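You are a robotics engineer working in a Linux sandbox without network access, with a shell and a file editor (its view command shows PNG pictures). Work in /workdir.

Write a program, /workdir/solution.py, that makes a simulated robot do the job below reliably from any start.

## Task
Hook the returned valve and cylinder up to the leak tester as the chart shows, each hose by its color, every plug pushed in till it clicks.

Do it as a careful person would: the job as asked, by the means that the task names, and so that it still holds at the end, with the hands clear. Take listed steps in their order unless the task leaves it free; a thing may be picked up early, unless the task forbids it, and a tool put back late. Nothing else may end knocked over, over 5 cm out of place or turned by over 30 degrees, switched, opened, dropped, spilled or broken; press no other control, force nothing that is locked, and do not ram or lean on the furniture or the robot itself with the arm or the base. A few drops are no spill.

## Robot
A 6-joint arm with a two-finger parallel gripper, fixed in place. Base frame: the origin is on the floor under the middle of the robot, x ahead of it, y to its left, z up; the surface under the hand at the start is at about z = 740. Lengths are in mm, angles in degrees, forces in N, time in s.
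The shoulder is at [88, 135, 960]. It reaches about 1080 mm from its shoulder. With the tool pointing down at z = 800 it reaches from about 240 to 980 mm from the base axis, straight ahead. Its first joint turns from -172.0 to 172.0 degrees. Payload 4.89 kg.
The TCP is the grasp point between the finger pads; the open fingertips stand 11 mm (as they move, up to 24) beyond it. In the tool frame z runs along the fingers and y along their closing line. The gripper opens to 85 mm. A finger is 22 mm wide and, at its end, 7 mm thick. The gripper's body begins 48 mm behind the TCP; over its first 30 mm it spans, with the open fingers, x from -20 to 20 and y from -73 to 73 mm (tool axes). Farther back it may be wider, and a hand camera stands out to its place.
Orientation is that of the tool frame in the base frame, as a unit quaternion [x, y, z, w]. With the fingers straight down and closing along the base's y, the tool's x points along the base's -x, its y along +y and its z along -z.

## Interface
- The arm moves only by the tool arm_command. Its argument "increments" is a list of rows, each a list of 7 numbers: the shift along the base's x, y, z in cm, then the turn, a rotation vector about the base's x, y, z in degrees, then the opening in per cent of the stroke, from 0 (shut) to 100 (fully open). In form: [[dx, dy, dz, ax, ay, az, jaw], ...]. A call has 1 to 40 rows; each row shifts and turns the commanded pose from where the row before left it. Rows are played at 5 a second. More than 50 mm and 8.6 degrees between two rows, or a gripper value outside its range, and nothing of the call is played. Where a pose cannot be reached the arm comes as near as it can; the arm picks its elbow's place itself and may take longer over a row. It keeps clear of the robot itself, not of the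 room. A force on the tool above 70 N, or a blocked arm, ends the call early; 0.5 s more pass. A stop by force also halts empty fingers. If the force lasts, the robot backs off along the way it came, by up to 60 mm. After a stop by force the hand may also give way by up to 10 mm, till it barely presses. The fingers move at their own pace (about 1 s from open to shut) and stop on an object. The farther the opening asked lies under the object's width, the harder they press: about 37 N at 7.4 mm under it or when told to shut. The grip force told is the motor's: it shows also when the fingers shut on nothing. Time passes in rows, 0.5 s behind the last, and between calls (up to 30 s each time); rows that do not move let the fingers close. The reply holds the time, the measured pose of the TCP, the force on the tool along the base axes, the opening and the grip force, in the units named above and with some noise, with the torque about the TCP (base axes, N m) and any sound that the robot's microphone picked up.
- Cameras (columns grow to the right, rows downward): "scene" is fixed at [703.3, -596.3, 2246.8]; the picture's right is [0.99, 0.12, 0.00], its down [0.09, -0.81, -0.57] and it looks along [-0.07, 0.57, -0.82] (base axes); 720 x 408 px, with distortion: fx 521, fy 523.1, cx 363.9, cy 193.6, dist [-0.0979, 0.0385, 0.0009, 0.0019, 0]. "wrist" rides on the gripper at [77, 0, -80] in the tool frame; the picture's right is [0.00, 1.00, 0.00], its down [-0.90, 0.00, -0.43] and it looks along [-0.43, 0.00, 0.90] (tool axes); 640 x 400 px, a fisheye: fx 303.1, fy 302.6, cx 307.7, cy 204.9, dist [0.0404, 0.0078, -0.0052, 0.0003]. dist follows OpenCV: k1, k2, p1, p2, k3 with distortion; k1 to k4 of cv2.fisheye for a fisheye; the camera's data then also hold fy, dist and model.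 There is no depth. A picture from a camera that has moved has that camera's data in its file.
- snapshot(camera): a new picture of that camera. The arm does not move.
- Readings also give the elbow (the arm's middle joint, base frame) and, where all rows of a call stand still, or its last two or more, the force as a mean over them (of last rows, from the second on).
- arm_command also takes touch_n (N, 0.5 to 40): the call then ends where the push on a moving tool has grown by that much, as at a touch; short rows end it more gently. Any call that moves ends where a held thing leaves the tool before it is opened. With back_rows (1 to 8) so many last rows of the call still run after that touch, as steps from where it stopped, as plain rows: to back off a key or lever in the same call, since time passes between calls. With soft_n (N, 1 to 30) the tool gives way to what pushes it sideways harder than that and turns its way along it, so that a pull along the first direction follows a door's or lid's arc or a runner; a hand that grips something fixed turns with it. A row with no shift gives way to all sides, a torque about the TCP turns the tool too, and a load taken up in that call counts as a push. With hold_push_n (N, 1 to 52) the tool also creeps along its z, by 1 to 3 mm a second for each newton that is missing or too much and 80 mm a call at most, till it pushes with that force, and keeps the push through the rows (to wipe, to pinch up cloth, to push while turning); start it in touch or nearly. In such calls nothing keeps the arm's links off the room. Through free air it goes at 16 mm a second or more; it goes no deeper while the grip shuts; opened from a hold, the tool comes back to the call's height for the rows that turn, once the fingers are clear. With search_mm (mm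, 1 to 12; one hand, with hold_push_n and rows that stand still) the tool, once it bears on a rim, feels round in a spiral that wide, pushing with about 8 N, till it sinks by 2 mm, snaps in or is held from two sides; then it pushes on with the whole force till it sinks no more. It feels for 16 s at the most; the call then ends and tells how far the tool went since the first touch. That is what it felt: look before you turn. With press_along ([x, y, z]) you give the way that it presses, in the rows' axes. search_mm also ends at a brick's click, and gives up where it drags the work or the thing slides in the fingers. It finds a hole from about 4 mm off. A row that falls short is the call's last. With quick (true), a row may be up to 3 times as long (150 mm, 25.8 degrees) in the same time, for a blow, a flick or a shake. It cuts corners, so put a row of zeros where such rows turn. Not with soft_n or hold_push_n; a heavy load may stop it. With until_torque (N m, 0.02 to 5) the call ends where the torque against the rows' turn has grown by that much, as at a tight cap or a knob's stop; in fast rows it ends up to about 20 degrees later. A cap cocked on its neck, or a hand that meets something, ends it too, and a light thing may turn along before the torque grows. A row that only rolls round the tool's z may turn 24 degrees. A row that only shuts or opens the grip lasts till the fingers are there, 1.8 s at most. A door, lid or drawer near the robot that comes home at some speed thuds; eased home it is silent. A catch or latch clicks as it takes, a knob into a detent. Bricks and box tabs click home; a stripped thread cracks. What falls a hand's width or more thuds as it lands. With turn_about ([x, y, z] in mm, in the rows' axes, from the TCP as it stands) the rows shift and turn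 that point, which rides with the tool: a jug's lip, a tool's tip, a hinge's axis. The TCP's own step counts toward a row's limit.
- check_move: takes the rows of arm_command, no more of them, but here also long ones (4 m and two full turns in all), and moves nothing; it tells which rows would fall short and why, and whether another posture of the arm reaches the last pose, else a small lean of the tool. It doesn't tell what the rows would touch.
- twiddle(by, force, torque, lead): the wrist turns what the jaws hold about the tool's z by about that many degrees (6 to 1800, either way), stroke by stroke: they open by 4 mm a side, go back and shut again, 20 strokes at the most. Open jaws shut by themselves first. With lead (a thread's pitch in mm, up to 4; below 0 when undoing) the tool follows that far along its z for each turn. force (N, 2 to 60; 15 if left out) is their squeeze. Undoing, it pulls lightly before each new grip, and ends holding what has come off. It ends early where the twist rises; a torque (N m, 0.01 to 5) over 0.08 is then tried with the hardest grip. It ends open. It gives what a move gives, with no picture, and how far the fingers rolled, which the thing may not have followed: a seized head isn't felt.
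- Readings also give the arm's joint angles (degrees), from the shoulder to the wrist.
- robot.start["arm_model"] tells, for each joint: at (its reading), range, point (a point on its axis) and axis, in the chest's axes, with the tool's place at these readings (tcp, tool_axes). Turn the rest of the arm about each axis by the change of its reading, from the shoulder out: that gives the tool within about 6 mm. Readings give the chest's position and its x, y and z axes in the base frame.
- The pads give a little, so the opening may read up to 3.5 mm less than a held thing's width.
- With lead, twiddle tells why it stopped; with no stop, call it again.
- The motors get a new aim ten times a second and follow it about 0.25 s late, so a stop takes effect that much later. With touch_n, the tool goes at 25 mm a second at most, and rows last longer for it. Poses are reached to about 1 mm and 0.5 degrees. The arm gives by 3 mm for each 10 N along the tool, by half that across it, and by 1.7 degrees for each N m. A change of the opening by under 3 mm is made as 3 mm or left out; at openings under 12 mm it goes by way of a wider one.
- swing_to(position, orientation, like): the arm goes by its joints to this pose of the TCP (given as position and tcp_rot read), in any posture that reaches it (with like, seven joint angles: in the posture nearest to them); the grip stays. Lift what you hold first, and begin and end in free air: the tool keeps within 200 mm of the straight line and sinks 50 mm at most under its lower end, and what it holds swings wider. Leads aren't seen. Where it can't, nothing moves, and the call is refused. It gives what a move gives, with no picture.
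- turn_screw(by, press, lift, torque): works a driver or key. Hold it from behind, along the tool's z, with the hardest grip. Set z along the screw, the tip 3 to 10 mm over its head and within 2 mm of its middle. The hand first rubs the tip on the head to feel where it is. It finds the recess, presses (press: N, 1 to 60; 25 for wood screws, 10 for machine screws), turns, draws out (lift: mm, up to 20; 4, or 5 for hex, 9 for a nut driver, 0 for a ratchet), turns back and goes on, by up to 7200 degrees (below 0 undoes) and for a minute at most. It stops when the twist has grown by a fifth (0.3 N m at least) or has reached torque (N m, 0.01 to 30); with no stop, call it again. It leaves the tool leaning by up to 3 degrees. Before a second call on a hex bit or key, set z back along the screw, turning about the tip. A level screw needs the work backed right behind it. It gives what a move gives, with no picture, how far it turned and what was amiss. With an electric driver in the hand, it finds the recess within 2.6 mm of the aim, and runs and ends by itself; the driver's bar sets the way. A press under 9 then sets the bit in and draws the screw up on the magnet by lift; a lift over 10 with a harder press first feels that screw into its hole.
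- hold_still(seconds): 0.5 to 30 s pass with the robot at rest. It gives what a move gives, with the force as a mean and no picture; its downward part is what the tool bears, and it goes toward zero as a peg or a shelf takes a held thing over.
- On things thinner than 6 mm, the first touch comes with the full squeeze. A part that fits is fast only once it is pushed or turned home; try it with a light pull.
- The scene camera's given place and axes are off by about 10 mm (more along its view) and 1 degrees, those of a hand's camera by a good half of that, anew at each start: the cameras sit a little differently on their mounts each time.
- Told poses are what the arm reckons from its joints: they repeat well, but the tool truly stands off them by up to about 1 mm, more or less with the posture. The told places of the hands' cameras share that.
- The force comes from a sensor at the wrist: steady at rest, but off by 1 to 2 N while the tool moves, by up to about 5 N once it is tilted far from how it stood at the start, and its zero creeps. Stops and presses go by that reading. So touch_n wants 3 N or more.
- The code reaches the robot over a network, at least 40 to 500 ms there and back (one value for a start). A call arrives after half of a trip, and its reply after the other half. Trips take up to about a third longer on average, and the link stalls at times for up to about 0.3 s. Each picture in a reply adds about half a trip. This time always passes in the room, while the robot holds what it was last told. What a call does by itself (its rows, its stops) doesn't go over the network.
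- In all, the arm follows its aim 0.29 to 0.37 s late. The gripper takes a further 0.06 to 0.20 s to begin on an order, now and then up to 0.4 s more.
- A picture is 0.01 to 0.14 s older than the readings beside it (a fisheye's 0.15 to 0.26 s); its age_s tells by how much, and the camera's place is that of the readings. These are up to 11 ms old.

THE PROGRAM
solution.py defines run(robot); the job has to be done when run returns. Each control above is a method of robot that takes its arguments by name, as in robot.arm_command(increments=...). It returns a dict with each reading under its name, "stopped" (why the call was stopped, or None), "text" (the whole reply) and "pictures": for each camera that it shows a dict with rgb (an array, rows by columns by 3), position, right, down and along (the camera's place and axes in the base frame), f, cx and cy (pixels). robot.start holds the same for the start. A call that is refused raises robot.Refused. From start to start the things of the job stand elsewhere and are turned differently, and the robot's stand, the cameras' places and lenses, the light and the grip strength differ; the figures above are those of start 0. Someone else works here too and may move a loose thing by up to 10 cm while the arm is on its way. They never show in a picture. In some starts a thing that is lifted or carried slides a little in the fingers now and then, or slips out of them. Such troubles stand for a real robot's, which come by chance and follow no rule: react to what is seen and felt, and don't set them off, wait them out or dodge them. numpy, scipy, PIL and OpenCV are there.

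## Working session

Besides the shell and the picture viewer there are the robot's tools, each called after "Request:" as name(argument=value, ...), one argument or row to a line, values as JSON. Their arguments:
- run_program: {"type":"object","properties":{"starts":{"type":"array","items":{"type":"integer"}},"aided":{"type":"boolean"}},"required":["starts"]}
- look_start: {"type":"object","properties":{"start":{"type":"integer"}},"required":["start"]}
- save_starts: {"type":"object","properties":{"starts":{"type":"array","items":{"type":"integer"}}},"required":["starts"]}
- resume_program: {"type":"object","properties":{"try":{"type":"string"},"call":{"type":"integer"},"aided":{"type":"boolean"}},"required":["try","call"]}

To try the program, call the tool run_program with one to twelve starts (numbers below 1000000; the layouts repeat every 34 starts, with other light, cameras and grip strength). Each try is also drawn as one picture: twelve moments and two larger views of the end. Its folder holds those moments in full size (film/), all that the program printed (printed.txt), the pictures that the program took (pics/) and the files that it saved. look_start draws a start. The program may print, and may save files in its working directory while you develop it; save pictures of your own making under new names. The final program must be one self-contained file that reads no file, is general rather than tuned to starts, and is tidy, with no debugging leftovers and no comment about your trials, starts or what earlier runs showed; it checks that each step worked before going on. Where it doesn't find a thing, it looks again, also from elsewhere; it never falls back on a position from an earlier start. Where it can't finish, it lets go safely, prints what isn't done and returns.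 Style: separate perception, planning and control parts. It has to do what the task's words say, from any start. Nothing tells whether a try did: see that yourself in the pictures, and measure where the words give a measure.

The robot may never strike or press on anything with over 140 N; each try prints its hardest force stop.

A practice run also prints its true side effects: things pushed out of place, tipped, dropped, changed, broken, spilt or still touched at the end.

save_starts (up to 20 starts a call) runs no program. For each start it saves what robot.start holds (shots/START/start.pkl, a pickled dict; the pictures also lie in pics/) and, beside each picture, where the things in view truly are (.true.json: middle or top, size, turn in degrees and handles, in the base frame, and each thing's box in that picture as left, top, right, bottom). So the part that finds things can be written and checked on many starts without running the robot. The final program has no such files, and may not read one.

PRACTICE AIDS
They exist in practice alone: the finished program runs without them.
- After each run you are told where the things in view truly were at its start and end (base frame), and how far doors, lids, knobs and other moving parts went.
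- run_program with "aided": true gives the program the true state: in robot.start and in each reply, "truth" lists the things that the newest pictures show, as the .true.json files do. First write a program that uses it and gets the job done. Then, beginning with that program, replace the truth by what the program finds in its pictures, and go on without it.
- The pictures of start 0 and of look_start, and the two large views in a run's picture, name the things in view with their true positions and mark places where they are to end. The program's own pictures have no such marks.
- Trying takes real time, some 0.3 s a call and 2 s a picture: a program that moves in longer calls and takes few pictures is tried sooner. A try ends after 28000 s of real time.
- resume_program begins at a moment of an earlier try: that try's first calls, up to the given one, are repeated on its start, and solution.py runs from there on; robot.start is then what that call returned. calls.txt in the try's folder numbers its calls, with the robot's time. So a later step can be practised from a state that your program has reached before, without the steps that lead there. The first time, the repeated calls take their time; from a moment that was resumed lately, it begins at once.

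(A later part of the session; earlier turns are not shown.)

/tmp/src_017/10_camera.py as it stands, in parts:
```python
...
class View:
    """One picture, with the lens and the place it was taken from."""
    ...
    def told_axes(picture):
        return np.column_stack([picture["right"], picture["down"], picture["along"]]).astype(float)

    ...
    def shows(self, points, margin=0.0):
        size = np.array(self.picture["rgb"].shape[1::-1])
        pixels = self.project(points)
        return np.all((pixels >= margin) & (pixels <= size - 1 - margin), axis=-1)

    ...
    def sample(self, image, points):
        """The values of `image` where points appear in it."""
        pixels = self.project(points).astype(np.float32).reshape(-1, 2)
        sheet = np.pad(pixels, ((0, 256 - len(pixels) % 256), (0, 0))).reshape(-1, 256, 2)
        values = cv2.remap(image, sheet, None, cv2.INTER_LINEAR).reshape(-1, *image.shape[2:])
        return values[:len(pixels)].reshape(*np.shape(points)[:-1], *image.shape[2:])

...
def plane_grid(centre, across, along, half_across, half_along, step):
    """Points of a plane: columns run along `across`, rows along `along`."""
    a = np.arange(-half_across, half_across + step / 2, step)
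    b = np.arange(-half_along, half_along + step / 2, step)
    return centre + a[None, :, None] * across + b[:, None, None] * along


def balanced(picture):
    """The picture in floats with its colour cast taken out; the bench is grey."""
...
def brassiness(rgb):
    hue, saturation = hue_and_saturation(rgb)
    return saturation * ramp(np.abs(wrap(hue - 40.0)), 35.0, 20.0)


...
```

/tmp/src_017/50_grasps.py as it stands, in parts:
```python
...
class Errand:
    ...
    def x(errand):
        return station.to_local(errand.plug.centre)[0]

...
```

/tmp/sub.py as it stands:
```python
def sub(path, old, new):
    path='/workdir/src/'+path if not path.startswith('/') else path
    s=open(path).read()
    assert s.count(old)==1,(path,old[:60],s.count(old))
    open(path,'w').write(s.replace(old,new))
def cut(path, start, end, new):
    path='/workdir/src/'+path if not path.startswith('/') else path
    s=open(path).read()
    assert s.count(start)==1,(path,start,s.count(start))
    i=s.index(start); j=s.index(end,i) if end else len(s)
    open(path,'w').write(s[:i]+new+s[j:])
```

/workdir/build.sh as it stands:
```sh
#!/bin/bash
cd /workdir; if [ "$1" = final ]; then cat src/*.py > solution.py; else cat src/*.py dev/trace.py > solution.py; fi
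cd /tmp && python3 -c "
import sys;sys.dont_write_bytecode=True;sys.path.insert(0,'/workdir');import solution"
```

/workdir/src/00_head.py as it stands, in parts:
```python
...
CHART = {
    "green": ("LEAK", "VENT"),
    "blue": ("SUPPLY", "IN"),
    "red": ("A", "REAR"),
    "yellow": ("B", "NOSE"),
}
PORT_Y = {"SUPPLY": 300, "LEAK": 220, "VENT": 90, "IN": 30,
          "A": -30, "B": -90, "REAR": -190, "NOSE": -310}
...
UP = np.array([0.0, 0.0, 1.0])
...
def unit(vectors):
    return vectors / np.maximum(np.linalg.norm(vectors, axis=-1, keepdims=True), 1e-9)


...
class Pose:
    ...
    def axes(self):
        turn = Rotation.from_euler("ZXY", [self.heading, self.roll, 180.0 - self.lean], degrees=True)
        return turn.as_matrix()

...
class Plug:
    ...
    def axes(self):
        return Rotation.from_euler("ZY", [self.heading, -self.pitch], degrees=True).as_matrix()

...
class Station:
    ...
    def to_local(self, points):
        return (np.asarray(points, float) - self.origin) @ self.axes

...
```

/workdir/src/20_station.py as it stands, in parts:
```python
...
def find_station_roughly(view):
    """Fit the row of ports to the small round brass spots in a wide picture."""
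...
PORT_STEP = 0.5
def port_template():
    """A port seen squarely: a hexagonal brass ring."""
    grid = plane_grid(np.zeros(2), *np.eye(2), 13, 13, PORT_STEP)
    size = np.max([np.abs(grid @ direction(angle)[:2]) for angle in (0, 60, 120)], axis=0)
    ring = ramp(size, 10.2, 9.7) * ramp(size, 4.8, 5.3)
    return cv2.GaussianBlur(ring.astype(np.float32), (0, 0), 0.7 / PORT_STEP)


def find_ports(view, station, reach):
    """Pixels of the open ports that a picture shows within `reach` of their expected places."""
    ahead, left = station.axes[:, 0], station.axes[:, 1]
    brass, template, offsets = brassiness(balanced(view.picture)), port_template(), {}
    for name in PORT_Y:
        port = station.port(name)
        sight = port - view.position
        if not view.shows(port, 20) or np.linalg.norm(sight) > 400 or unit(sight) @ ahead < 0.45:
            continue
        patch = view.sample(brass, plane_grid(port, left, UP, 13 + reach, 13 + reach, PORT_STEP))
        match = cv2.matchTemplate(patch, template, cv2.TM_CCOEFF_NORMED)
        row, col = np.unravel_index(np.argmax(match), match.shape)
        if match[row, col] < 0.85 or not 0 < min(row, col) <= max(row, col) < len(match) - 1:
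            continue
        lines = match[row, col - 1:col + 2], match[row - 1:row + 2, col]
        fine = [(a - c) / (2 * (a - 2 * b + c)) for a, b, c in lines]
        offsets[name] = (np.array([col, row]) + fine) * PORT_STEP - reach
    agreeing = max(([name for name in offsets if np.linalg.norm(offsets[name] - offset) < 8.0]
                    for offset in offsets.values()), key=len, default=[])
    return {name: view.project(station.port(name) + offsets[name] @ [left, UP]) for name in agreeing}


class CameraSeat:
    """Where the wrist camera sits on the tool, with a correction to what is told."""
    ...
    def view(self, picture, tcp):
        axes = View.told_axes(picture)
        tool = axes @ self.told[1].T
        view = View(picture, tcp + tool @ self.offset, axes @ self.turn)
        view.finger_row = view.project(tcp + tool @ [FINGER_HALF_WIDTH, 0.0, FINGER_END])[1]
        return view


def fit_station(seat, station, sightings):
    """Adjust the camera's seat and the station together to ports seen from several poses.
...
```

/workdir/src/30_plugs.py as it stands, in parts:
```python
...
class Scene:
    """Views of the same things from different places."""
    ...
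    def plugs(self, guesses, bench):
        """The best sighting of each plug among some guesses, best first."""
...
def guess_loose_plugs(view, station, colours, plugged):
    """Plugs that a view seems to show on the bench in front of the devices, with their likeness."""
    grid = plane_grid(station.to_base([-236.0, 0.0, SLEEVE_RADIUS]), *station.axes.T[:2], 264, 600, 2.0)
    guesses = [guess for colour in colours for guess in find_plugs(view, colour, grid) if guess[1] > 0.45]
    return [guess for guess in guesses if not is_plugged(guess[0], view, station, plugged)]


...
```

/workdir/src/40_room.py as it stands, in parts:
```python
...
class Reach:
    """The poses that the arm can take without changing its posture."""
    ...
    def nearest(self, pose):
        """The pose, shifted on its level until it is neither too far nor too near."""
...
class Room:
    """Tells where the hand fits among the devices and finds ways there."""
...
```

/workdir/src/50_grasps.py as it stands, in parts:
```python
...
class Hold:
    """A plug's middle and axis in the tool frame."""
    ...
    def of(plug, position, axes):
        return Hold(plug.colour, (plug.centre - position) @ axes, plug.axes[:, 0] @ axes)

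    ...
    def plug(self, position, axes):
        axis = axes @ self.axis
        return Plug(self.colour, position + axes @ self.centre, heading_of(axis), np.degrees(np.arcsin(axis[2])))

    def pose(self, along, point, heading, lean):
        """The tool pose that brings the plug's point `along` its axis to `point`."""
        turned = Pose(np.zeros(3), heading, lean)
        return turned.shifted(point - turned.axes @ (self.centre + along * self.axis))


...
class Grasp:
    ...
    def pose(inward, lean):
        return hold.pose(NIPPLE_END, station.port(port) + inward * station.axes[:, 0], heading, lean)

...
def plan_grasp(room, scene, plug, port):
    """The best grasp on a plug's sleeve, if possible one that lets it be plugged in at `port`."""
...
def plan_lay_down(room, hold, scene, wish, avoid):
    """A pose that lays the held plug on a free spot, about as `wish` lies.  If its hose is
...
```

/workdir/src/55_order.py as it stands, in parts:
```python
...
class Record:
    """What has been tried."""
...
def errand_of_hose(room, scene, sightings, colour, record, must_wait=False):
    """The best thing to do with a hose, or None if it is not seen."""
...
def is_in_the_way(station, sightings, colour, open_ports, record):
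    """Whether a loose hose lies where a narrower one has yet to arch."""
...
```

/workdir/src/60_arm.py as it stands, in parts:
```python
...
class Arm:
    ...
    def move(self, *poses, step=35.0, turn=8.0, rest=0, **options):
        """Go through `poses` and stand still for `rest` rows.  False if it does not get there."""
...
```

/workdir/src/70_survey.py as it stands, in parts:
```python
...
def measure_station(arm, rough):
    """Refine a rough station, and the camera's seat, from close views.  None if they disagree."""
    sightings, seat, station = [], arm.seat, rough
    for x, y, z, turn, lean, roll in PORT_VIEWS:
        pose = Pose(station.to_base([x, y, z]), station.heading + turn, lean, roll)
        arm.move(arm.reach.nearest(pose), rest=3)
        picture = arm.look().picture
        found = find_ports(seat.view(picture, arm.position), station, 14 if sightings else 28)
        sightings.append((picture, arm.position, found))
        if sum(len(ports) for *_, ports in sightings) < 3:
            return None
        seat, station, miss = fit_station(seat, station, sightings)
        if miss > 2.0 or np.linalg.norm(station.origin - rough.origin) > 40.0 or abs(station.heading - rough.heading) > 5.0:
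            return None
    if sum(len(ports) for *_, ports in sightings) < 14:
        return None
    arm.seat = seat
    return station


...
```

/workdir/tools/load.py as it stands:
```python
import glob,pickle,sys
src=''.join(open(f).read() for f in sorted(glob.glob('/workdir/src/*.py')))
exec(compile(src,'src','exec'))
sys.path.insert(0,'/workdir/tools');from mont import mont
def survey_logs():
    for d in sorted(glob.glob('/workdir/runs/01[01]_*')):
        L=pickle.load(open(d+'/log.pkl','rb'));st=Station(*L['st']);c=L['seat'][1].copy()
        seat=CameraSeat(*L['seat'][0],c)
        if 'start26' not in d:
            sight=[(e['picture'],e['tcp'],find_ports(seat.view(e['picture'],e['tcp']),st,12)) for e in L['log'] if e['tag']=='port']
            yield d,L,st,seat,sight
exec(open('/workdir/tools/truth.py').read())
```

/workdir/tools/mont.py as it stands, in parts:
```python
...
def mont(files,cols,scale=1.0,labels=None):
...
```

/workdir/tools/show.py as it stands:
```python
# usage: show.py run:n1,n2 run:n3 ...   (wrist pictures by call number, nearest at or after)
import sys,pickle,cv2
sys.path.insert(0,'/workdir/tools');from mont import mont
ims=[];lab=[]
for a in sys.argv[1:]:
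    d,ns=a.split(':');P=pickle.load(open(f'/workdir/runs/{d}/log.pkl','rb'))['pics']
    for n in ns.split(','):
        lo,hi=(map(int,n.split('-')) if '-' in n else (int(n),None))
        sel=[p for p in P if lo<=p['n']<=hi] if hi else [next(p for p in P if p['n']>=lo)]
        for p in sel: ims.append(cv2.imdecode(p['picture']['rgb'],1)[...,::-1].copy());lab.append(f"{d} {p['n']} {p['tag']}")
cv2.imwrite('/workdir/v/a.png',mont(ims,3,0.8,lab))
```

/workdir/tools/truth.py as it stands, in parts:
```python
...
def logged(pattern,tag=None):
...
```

```bash
cd /workdir && cat > /tmp/u.py <<'E'
exec(open('/workdir/tools/load.py').read())
ims=[];lab=[]
def scores(view, station, reach):
    ahead, left = station.axes[:, 0], station.axes[:, 1]
    brass, template, o = brassiness(balanced(view.picture)), port_template(), []
    for name in PORT_Y:
        port = station.port(name);sight = port - view.position
        if not view.shows(port, 20) or np.linalg.norm(sight) > 400 or unit(sight) @ ahead < 0.45: continue
        patch = view.sample(brass, plane_grid(port, left, UP, 13 + reach, 13 + reach, PORT_STEP))
        match = cv2.matchTemplate(patch, template, cv2.TM_CCOEFF_NORMED)
        row, col = np.unravel_index(np.argmax(match), match.shape)
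        o.append(f"{name}:{match[row,col]:.2f}({col*.5-reach:.0f},{row*.5-reach:.0f})")
    return ' '.join(o)
for d in ('017_start46','017_start67','016_start26','017_start57'):
    L=pickle.load(open('/workdir/runs/'+d+'/log.pkl','rb'));P=[p for p in L['pics'] if p['tag'] in('locate_station','measure_station')]
    for p in P: p['picture']=dict(p['picture']);p['picture']['rgb']=cv2.imdecode(p['picture']['rgb'],1)
    p=P[0];seat=CameraSeat((np.array(p['picture']['position'])-p['tcp'])@p['R'],p['R'].T@View.told_axes(p['picture']))
    for k,p in enumerate(P):
        if p['tag']=='locate_station':
            r=find_station_roughly(seat.view(p['picture'],p['tcp']));print(d,p['n'],r and (r.origin.round(),round(r.heading,1)))
            if r and k+1<len(P):
                q=P[k+1];print('    ',scores(seat.view(q['picture'],q['tcp']),r,28))
                if len(ims)<6: ims+=[p['picture']['rgb'][...,::-1].copy(),q['picture']['rgb'][...,::-1].copy()];lab+=[d,d]
cv2.imwrite('/workdir/v/a.png',mont(ims,2,1,lab))
E
python3 /tmp/u.py
```

```text
017_start46 2 (array([674., 538., 740.]), 46.2)
     LEAK:0.73(8,-2) VENT:0.90(4,-2) IN:0.90(2,-2) A:0.88(-1,-2) B:0.60(-4,-3)
017_start46 6 (array([673., 531., 740.]), 43.8)
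     LEAK:0.94(14,-6) VENT:0.90(8,-1) IN:0.91(6,2) A:0.92(4,4) B:0.71(4,5) REAR:0.93(4,9)
017_start67 2 (array([752., 397., 740.]), 44.6)
     LEAK:0.93(14,-3) VENT:0.86(6,-3) IN:0.86(2,-3) A:1.00(28,-18) B:1.00(24,-17)
017_start67 24 None
017_start67 26 None
017_start67 28 None
017_start67 30 None
017_start67 32 (array([740., 394., 740.]), 43.7)
     
017_start67 36 None
017_start67 38 None
017_start67 40 None
017_start67 42 None
017_start67 44 (array([742., 390., 740.]), 45.6)
     
017_start67 48 None
017_start67 50 None
017_start67 52 None
017_start67 54 None
017_start67 56 None
017_start67 58 (array([737., 391., 740.]), 45.7)
     
017_start67 62 None
017_start67 64 None
017_start67 66 None
017_start67 68 None
016_start26 2 (array([749., 464., 740.]), 45.0)
     LEAK:0.93(0,-2) VENT:0.89(1,-2) IN:0.89(2,-2) A:0.87(2,-2) B:0.64(3,-4)
017_start57 2 (array([826., 390., 740.]), 46.5)
     LEAK:0.95(5,3) VENT:0.90(6,0) IN:0.87(4,-2) A:0.84(2,-3) B:0.82(-0,-4)
```

View /workdir/v/a.png

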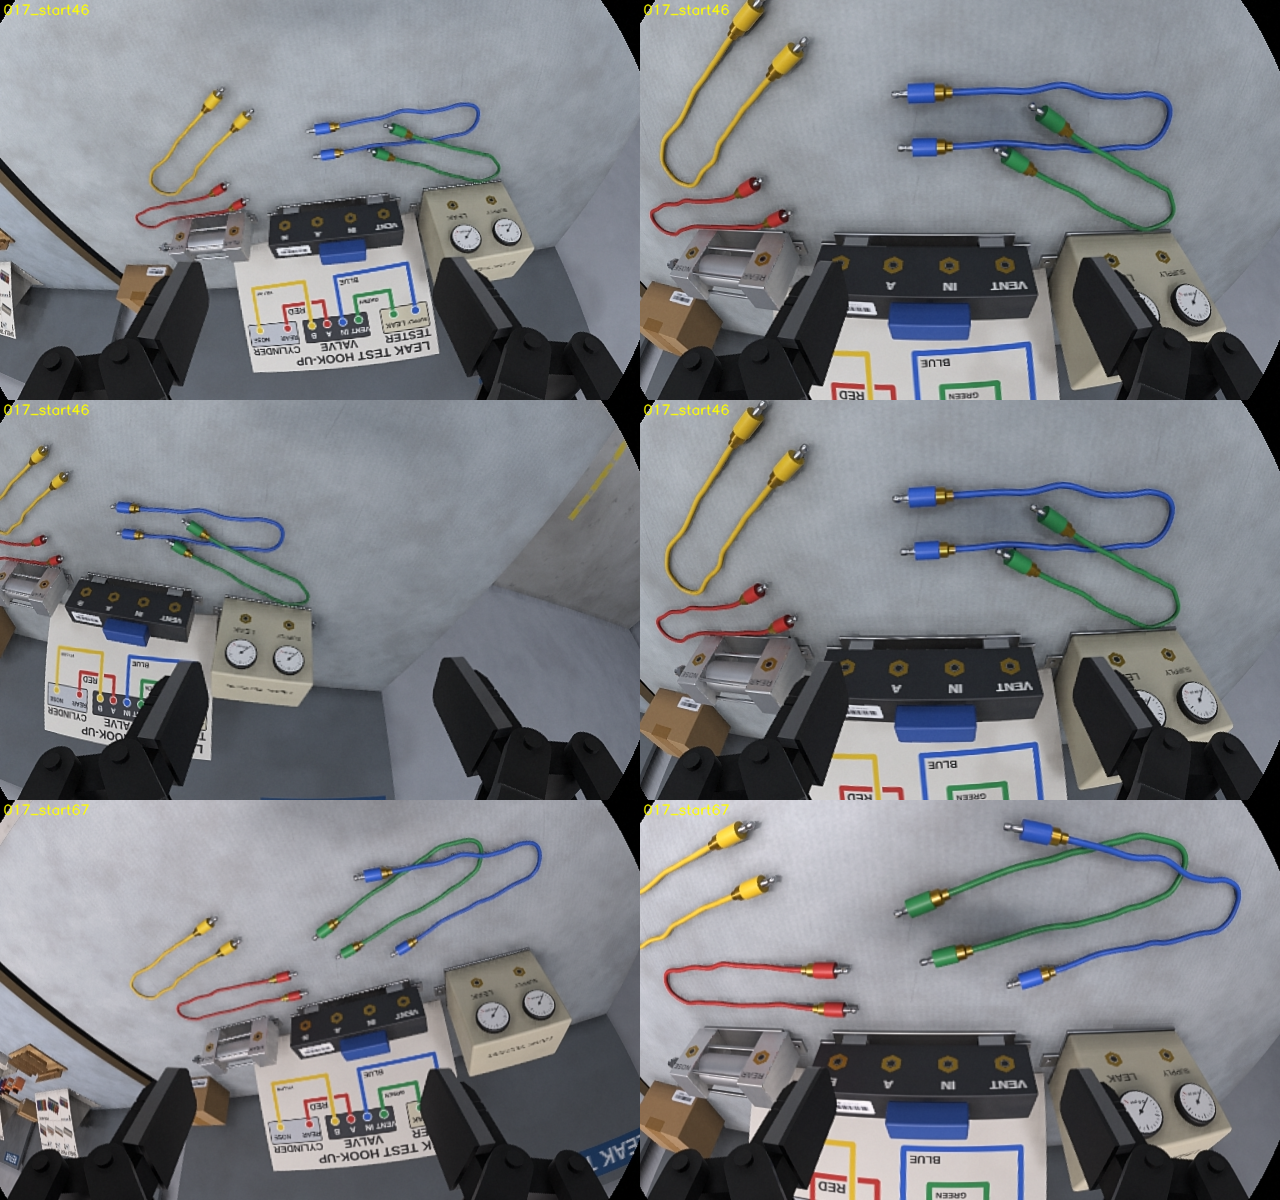

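```bash
cd /workdir && python3 - <<'E'
exec(open('/tmp/sub.py').read())
sub('20_station.py','''        match = cv2.matchTemplate(patch, template, cv2.TM_CCOEFF_NORMED)
''','''        patch[::2] += 0.02      # a faint pattern, as a blank patch would match anything
        match = cv2.matchTemplate(patch, template, cv2.TM_CCOEFF_NORMED)
''')
sub('20_station.py','match[row, col] < 0.85','match[row, col] < 0.8')
sub('20_station.py','- offset) < 8.0]','- offset) < 14.0]')
sub('70_survey.py','14 if sightings else 28','20 if sightings else 28')
E
cat > /tmp/u.py <<'E'
exec(open('/workdir/tools/load.py').read())
for d in sorted(glob.glob('/workdir/runs/01[67]_*')):
    L=pickle.load(open(d+'/log.pkl','rb'));P=[p for p in L['pics'] if p['tag'] in('locate_station','measure_station')]
    for p in P: p['picture']=dict(p['picture']);p['picture']['rgb']=cv2.imdecode(p['picture']['rgb'],1)
    p=P[0];seat=CameraSeat((np.array(p['picture']['position'])-p['tcp'])@p['R'],p['R'].T@View.told_axes(p['picture']))
    st=None;out=[]
    if 'start46' in d or 'start26' in d: P=P[-11:]
    for p in P:
        if p['tag']=='locate_station':
            if st is not None: break
            rough=st=find_station_roughly(seat.view(p['picture'],p['tcp']));S=[];continue
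        if st is None: continue
        f=find_ports(seat.view(p['picture'],p['tcp']),st,20 if S else 28);S.append((p['picture'],p['tcp'],f))
        if sum(len(x[2]) for x in S)<3: out.append('few');st=None;continue
        seat,st,miss=fit_station(seat,st,S);out.append(f"{len(f)}:{miss:.1f}/{np.linalg.norm(st.origin-rough.origin):.0f}/{st.heading-rough.heading:.1f}")
    print(d[-7:],' '.join(out),st and (st.origin.round(1),round(st.heading,2)),L['st'] and L['st'][0].round(1))
E
python3 /tmp/u.py; python3 tools/show.py 017_start67:24,26,28,30,32,34
```

```text
_start0 5:0.0/1/0.0 2:0.1/7/0.3 5:0.1/8/0.3 3:0.1/8/0.3 3:0.1/9/0.3 5:0.1/9/0.3 3:0.1/9/0.3 2:0.1/9/0.3 5:0.1/9/0.3 2:0.2/9/0.3 (array([745.6, 463.3, 740.5]), np.float64(44.97)) [745.6 463.3 740.6]
start19 5:0.0/3/0.5 3:0.1/6/0.5 5:0.1/6/0.6 3:0.1/6/0.7 4:0.1/6/0.8 5:0.2/6/0.7 3:0.2/6/0.7 3:0.2/6/0.8 5:0.2/6/0.7 2:0.2/6/0.7 (array([ 754.7, -200. ,  740.8]), np.float64(-0.01)) [ 754.7 -200.   740.6]
start24 5:0.1/6/-0.1 2:0.1/10/-0.0 5:0.1/9/0.1 3:0.2/12/-0.0 4:0.2/12/0.0 5:0.2/13/0.1 3:0.3/13/0.1 2:0.3/13/0.1 5:0.3/13/0.1 2:0.2/13/0.1 (array([249.5, 754.8, 739.6]), np.float64(90.05)) [249.5 754.7 739.4]
start26 4:0.0/2/-0.1 2:0.0/3/-0.3 5:0.1/2/-0.0 3:0.2/3/-0.1 3:0.2/3/-0.0 5:0.2/3/-0.0 3:0.2/3/-0.0 2:0.2/3/-0.0 5:0.2/3/-0.0 1:0.2/3/-0.0 (array([746.2, 462.5, 740.2]), np.float64(44.95)) [746.1 462.6 740.2]
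start43 4:0.1/5/-0.5 3:0.1/2/-1.1 5:0.1/2/-1.0 3:0.2/2/-1.0 4:0.2/3/-1.0 5:0.2/3/-0.9 3:0.2/3/-0.9 2:0.2/3/-1.0 5:0.2/3/-1.0 2:0.2/3/-1.0 (array([710.7, 427.5, 740.4]), np.float64(44.97)) [710.7 427.6 740.5]
start46 5:0.0/10/1.6 3:0.1/5/1.3 5:0.1/6/1.3 3:0.1/4/1.2 4:0.1/4/1.2 5:0.1/4/1.2 3:0.2/4/1.2 2:0.2/4/1.2 5:0.2/4/1.2 2:0.2/4/1.2 (array([675.4, 534.4, 740.6]), np.float64(45.01)) [675.4 534.4 740.5]
start49 4:0.1/9/-0.5 2:0.1/6/-0.8 5:0.0/6/-0.7 3:0.1/6/-0.8 3:0.1/6/-0.7 5:0.2/6/-0.7 3:0.1/6/-0.7 2:0.1/6/-0.7 5:0.1/6/-0.7 2:0.1/6/-0.7 (array([710.3, 427.6, 739.3]), np.float64(45.0)) [710.3 427.6 739.3]
start50 6:0.1/10/-0.1 3:0.1/5/0.2 5:0.1/5/0.2 3:0.1/6/0.1 4:0.1/6/0.0 5:0.1/6/0.0 3:0.1/6/0.0 2:0.1/6/0.0 5:0.1/6/0.0 2:0.1/6/0.0 (array([710. , 499.1, 740.1]), np.float64(45.03)) [710.1 499.  740.1]
start52 4:0.0/8/-0.1 2:0.1/11/0.2 5:0.1/10/0.1 3:0.1/10/0.0 4:0.2/11/-0.0 5:0.2/11/-0.0 3:0.2/11/-0.0 2:0.2/11/-0.0 5:0.3/11/0.0 2:0.3/11/0.0 (array([709.3, 499.2, 739.6]), np.float64(45.03)) [709.2 499.3 739.8]
start55 5:0.0/9/0.1 2:0.1/15/0.6 5:0.1/13/0.9 3:0.1/12/1.1 4:0.3/12/1.2 7:0.3/11/1.2 3:0.3/12/1.2 2:0.3/11/1.2 5:0.3/12/1.2 2:0.3/12/1.2 (array([ 754.5, -100.3,  741.4]), np.float64(-0.03)) [ 754.5 -100.4  741.3]
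start57 5:0.0/8/-1.6 2:0.1/8/-1.6 5:0.1/8/-1.5 3:0.1/10/-1.6 4:0.1/10/-1.5 5:0.2/10/-1.5 3:0.2/10/-1.5 2:0.2/10/-1.5 5:0.2/10/-1.5 2:0.2/10/-1.6 (array([816.9, 392.3, 740.8]), np.float64(44.96)) [816.6 392.3 740.4]
start67 5:0.1/16/0.1 2:0.1/7/0.5 4:0.1/7/0.5 4:0.1/7/0.5 4:0.1/7/0.5 6:0.1/7/0.5 4:0.1/7/0.5 2:0.1/7/0.5 4:0.1/7/0.5 2:0.1/7/0.5 (array([745.5, 393.2, 740.7]), np.float64(45.03)) None
```

View /workdir/v/a.png

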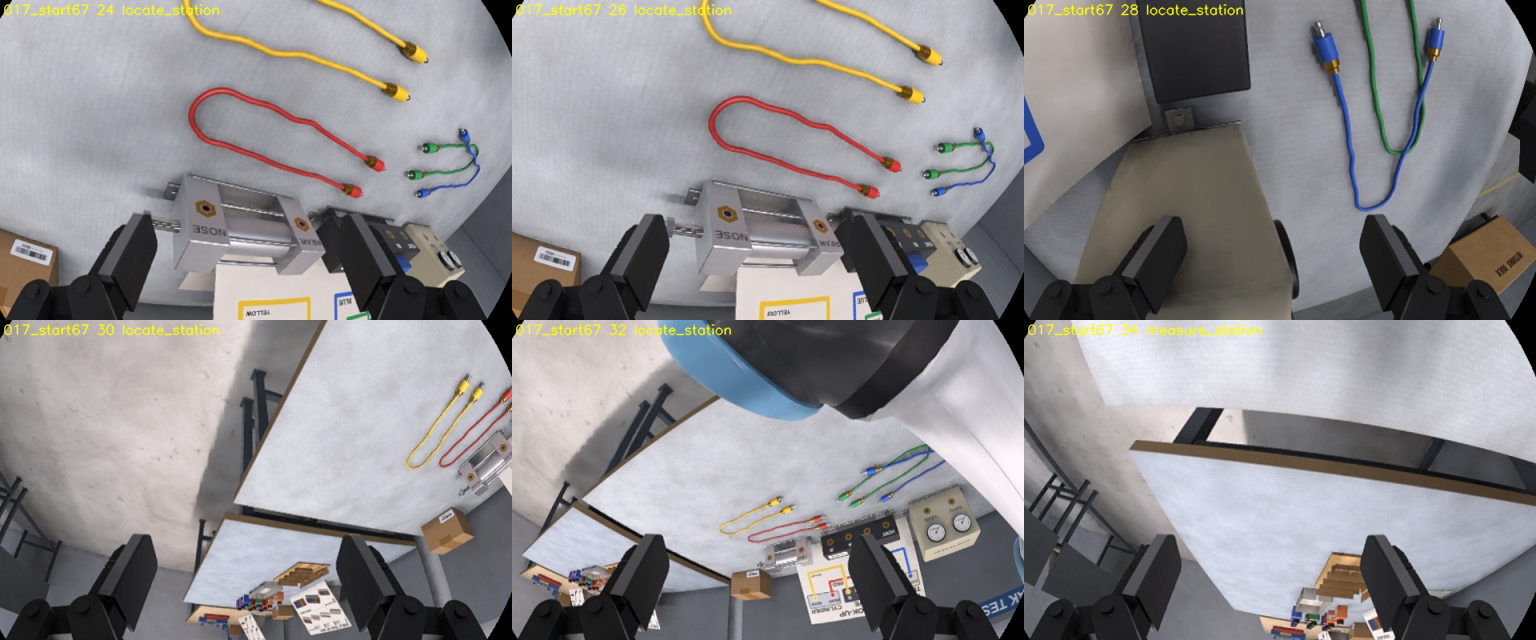

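```bash
cd /workdir && python3 - <<'E'
exec(open('/tmp/sub.py').read())
sub('70_survey.py','''        arm.move(arm.reach.nearest(pose), rest=3)
        picture''','''        if not arm.move(arm.reach.nearest(pose), rest=3):
            return None
        picture''')
E
./build.sh && cat > /tmp/u.py <<'E'
exec(open('/workdir/tools/load.py').read())
import time
# offline check of the planner on the first survey of logged runs
for d in sorted(glob.glob('/workdir/runs/01[67]_*')):
    name=d.split('/')[-1]
    if 'start67' in d: continue
    V=[];last=None
    for _,st,p,v in logged(name,'survey'):
        if last and p['n']-last>3: break
        V.append(v);last=p['n']
    t=time.time();sc=Scene(V);room=Room(st,Reach(np.array([60.,0,960])),set());op={c:list(p) for c,p in CHART.items()}
    S=sc.plugs([g for v in V for g in guess_loose_plugs(v,st,op,set())],st.origin[2]);rec=Record();o=[]
    for c in CHART:
        w=is_in_the_way(st,S,c,op,rec);e=errand_of_hose(room,sc,S,c,rec,w)
        if e:
            g=plan_grasp(room,sc,e.plug,e.port);ld=g and plan_lay_down(room,Hold.of(e.plug,g.pose.position,g.pose.axes),sc,e.spot,[])
            o.append(f"{c[0]}{st.to_local(e.plug.centre)[:2].round().astype(int).tolist()}->{e.port}{'D'*int(e.draped)} c{g and round(g.cost,1)} {ld and st.to_local(ld.position)[:2].round().astype(int).tolist()}")
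    print(name[-7:],' | '.join(o),round(time.time()-t))
E
python3 /tmp/u.py
```

```text
_start0 g[-72, -17]->LEAK c3.1 [-123, 92] | b[-195, 145]->None c6.0 [-320, 88] | r[-87, -112]->None c6.0 [-230, -58] | y[-172, -106]->None c6.0 [-320, -87] 3
start19 g[-54, 126]->LEAK cNone None | b[-179, 85]->None c6.0 [-320, 88] | r[-68, -78]->REAR c0.0 [-145, -123] | y[-191, -171]->None c6.0 [-320, -88] 3
start24 g[-91, 118]->None c6.0 [-180, 88] | b[-193, 157]->None c6.0 [-320, 88] | r[-81, -182]->None c6.0 [-180, -88] | y[-198, -156]->None c6.0 [-320, -88] 4
start26 g[-64, 92]->LEAK c8.0 [-120, 78] | b[-208, 97]->None c6.0 [-320, 88] | r[-145, 3]->REAR c0.0 [-120, -93] | y[-109, -153]->None c6.6 [-320, -88] 3
start43 g[-64, 126]->None cNone None | b[-199, 127]->None c6.0 [-320, 88] | r[-61, -169]->None c7.5 [-155, -22] | y[-171, -99]->None c6.0 [-320, -87] 3
start46 g[-106, 91]->LEAK cNone None | b[-120, 5]->None c6.0 [-320, 88] | r[-75, -197]->None c7.3 [-155, -58] | y[-208, -108]->None c6.0 [-320, -87] 3
start49 g[-108, 111]->LEAK c0.0 [-95, 123] | b[-95, 4]->None c6.0 [-320, 88] | r[-89, -161]->None c6.0 [-180, -88] | y[-194, -196]->None c6.0 [-320, -88] 3
start50 g[-87, 148]->None c6.6 [-132, 28] | b[-189, 46]->None c6.0 [-320, 88] | r[-70, -132]->REAR c0.0 [-120, -64] | y[-208, -179]->None cNone None 3
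start52 g[-54, 81]->LEAK c9.3 [-220, 137] | b[-164, 2]->None c6.0 [-320, 88] | r[-38, -26]->REAR c1.3 [-120, -95] | y[-179, -100]->None c6.0 [-320, -87] 4
start55 g[-47, 93]->LEAK c9.9 [-147, 77] | b[-200, 59]->None c6.0 [-320, 88] | r[-58, -178]->REAR c0.0 [-120, -63] | y[-201, -41]->None c6.0 [-320, -87] 3
start57 g[-69, 111]->None c7.3 [-155, 119] | b[-195, 43]->None c6.0 [-320, 88] | r[-82, -160]->REAR c0.8 [-170, -60] | y[-75, 13]->None c7.5 [-320, -82] 4
```

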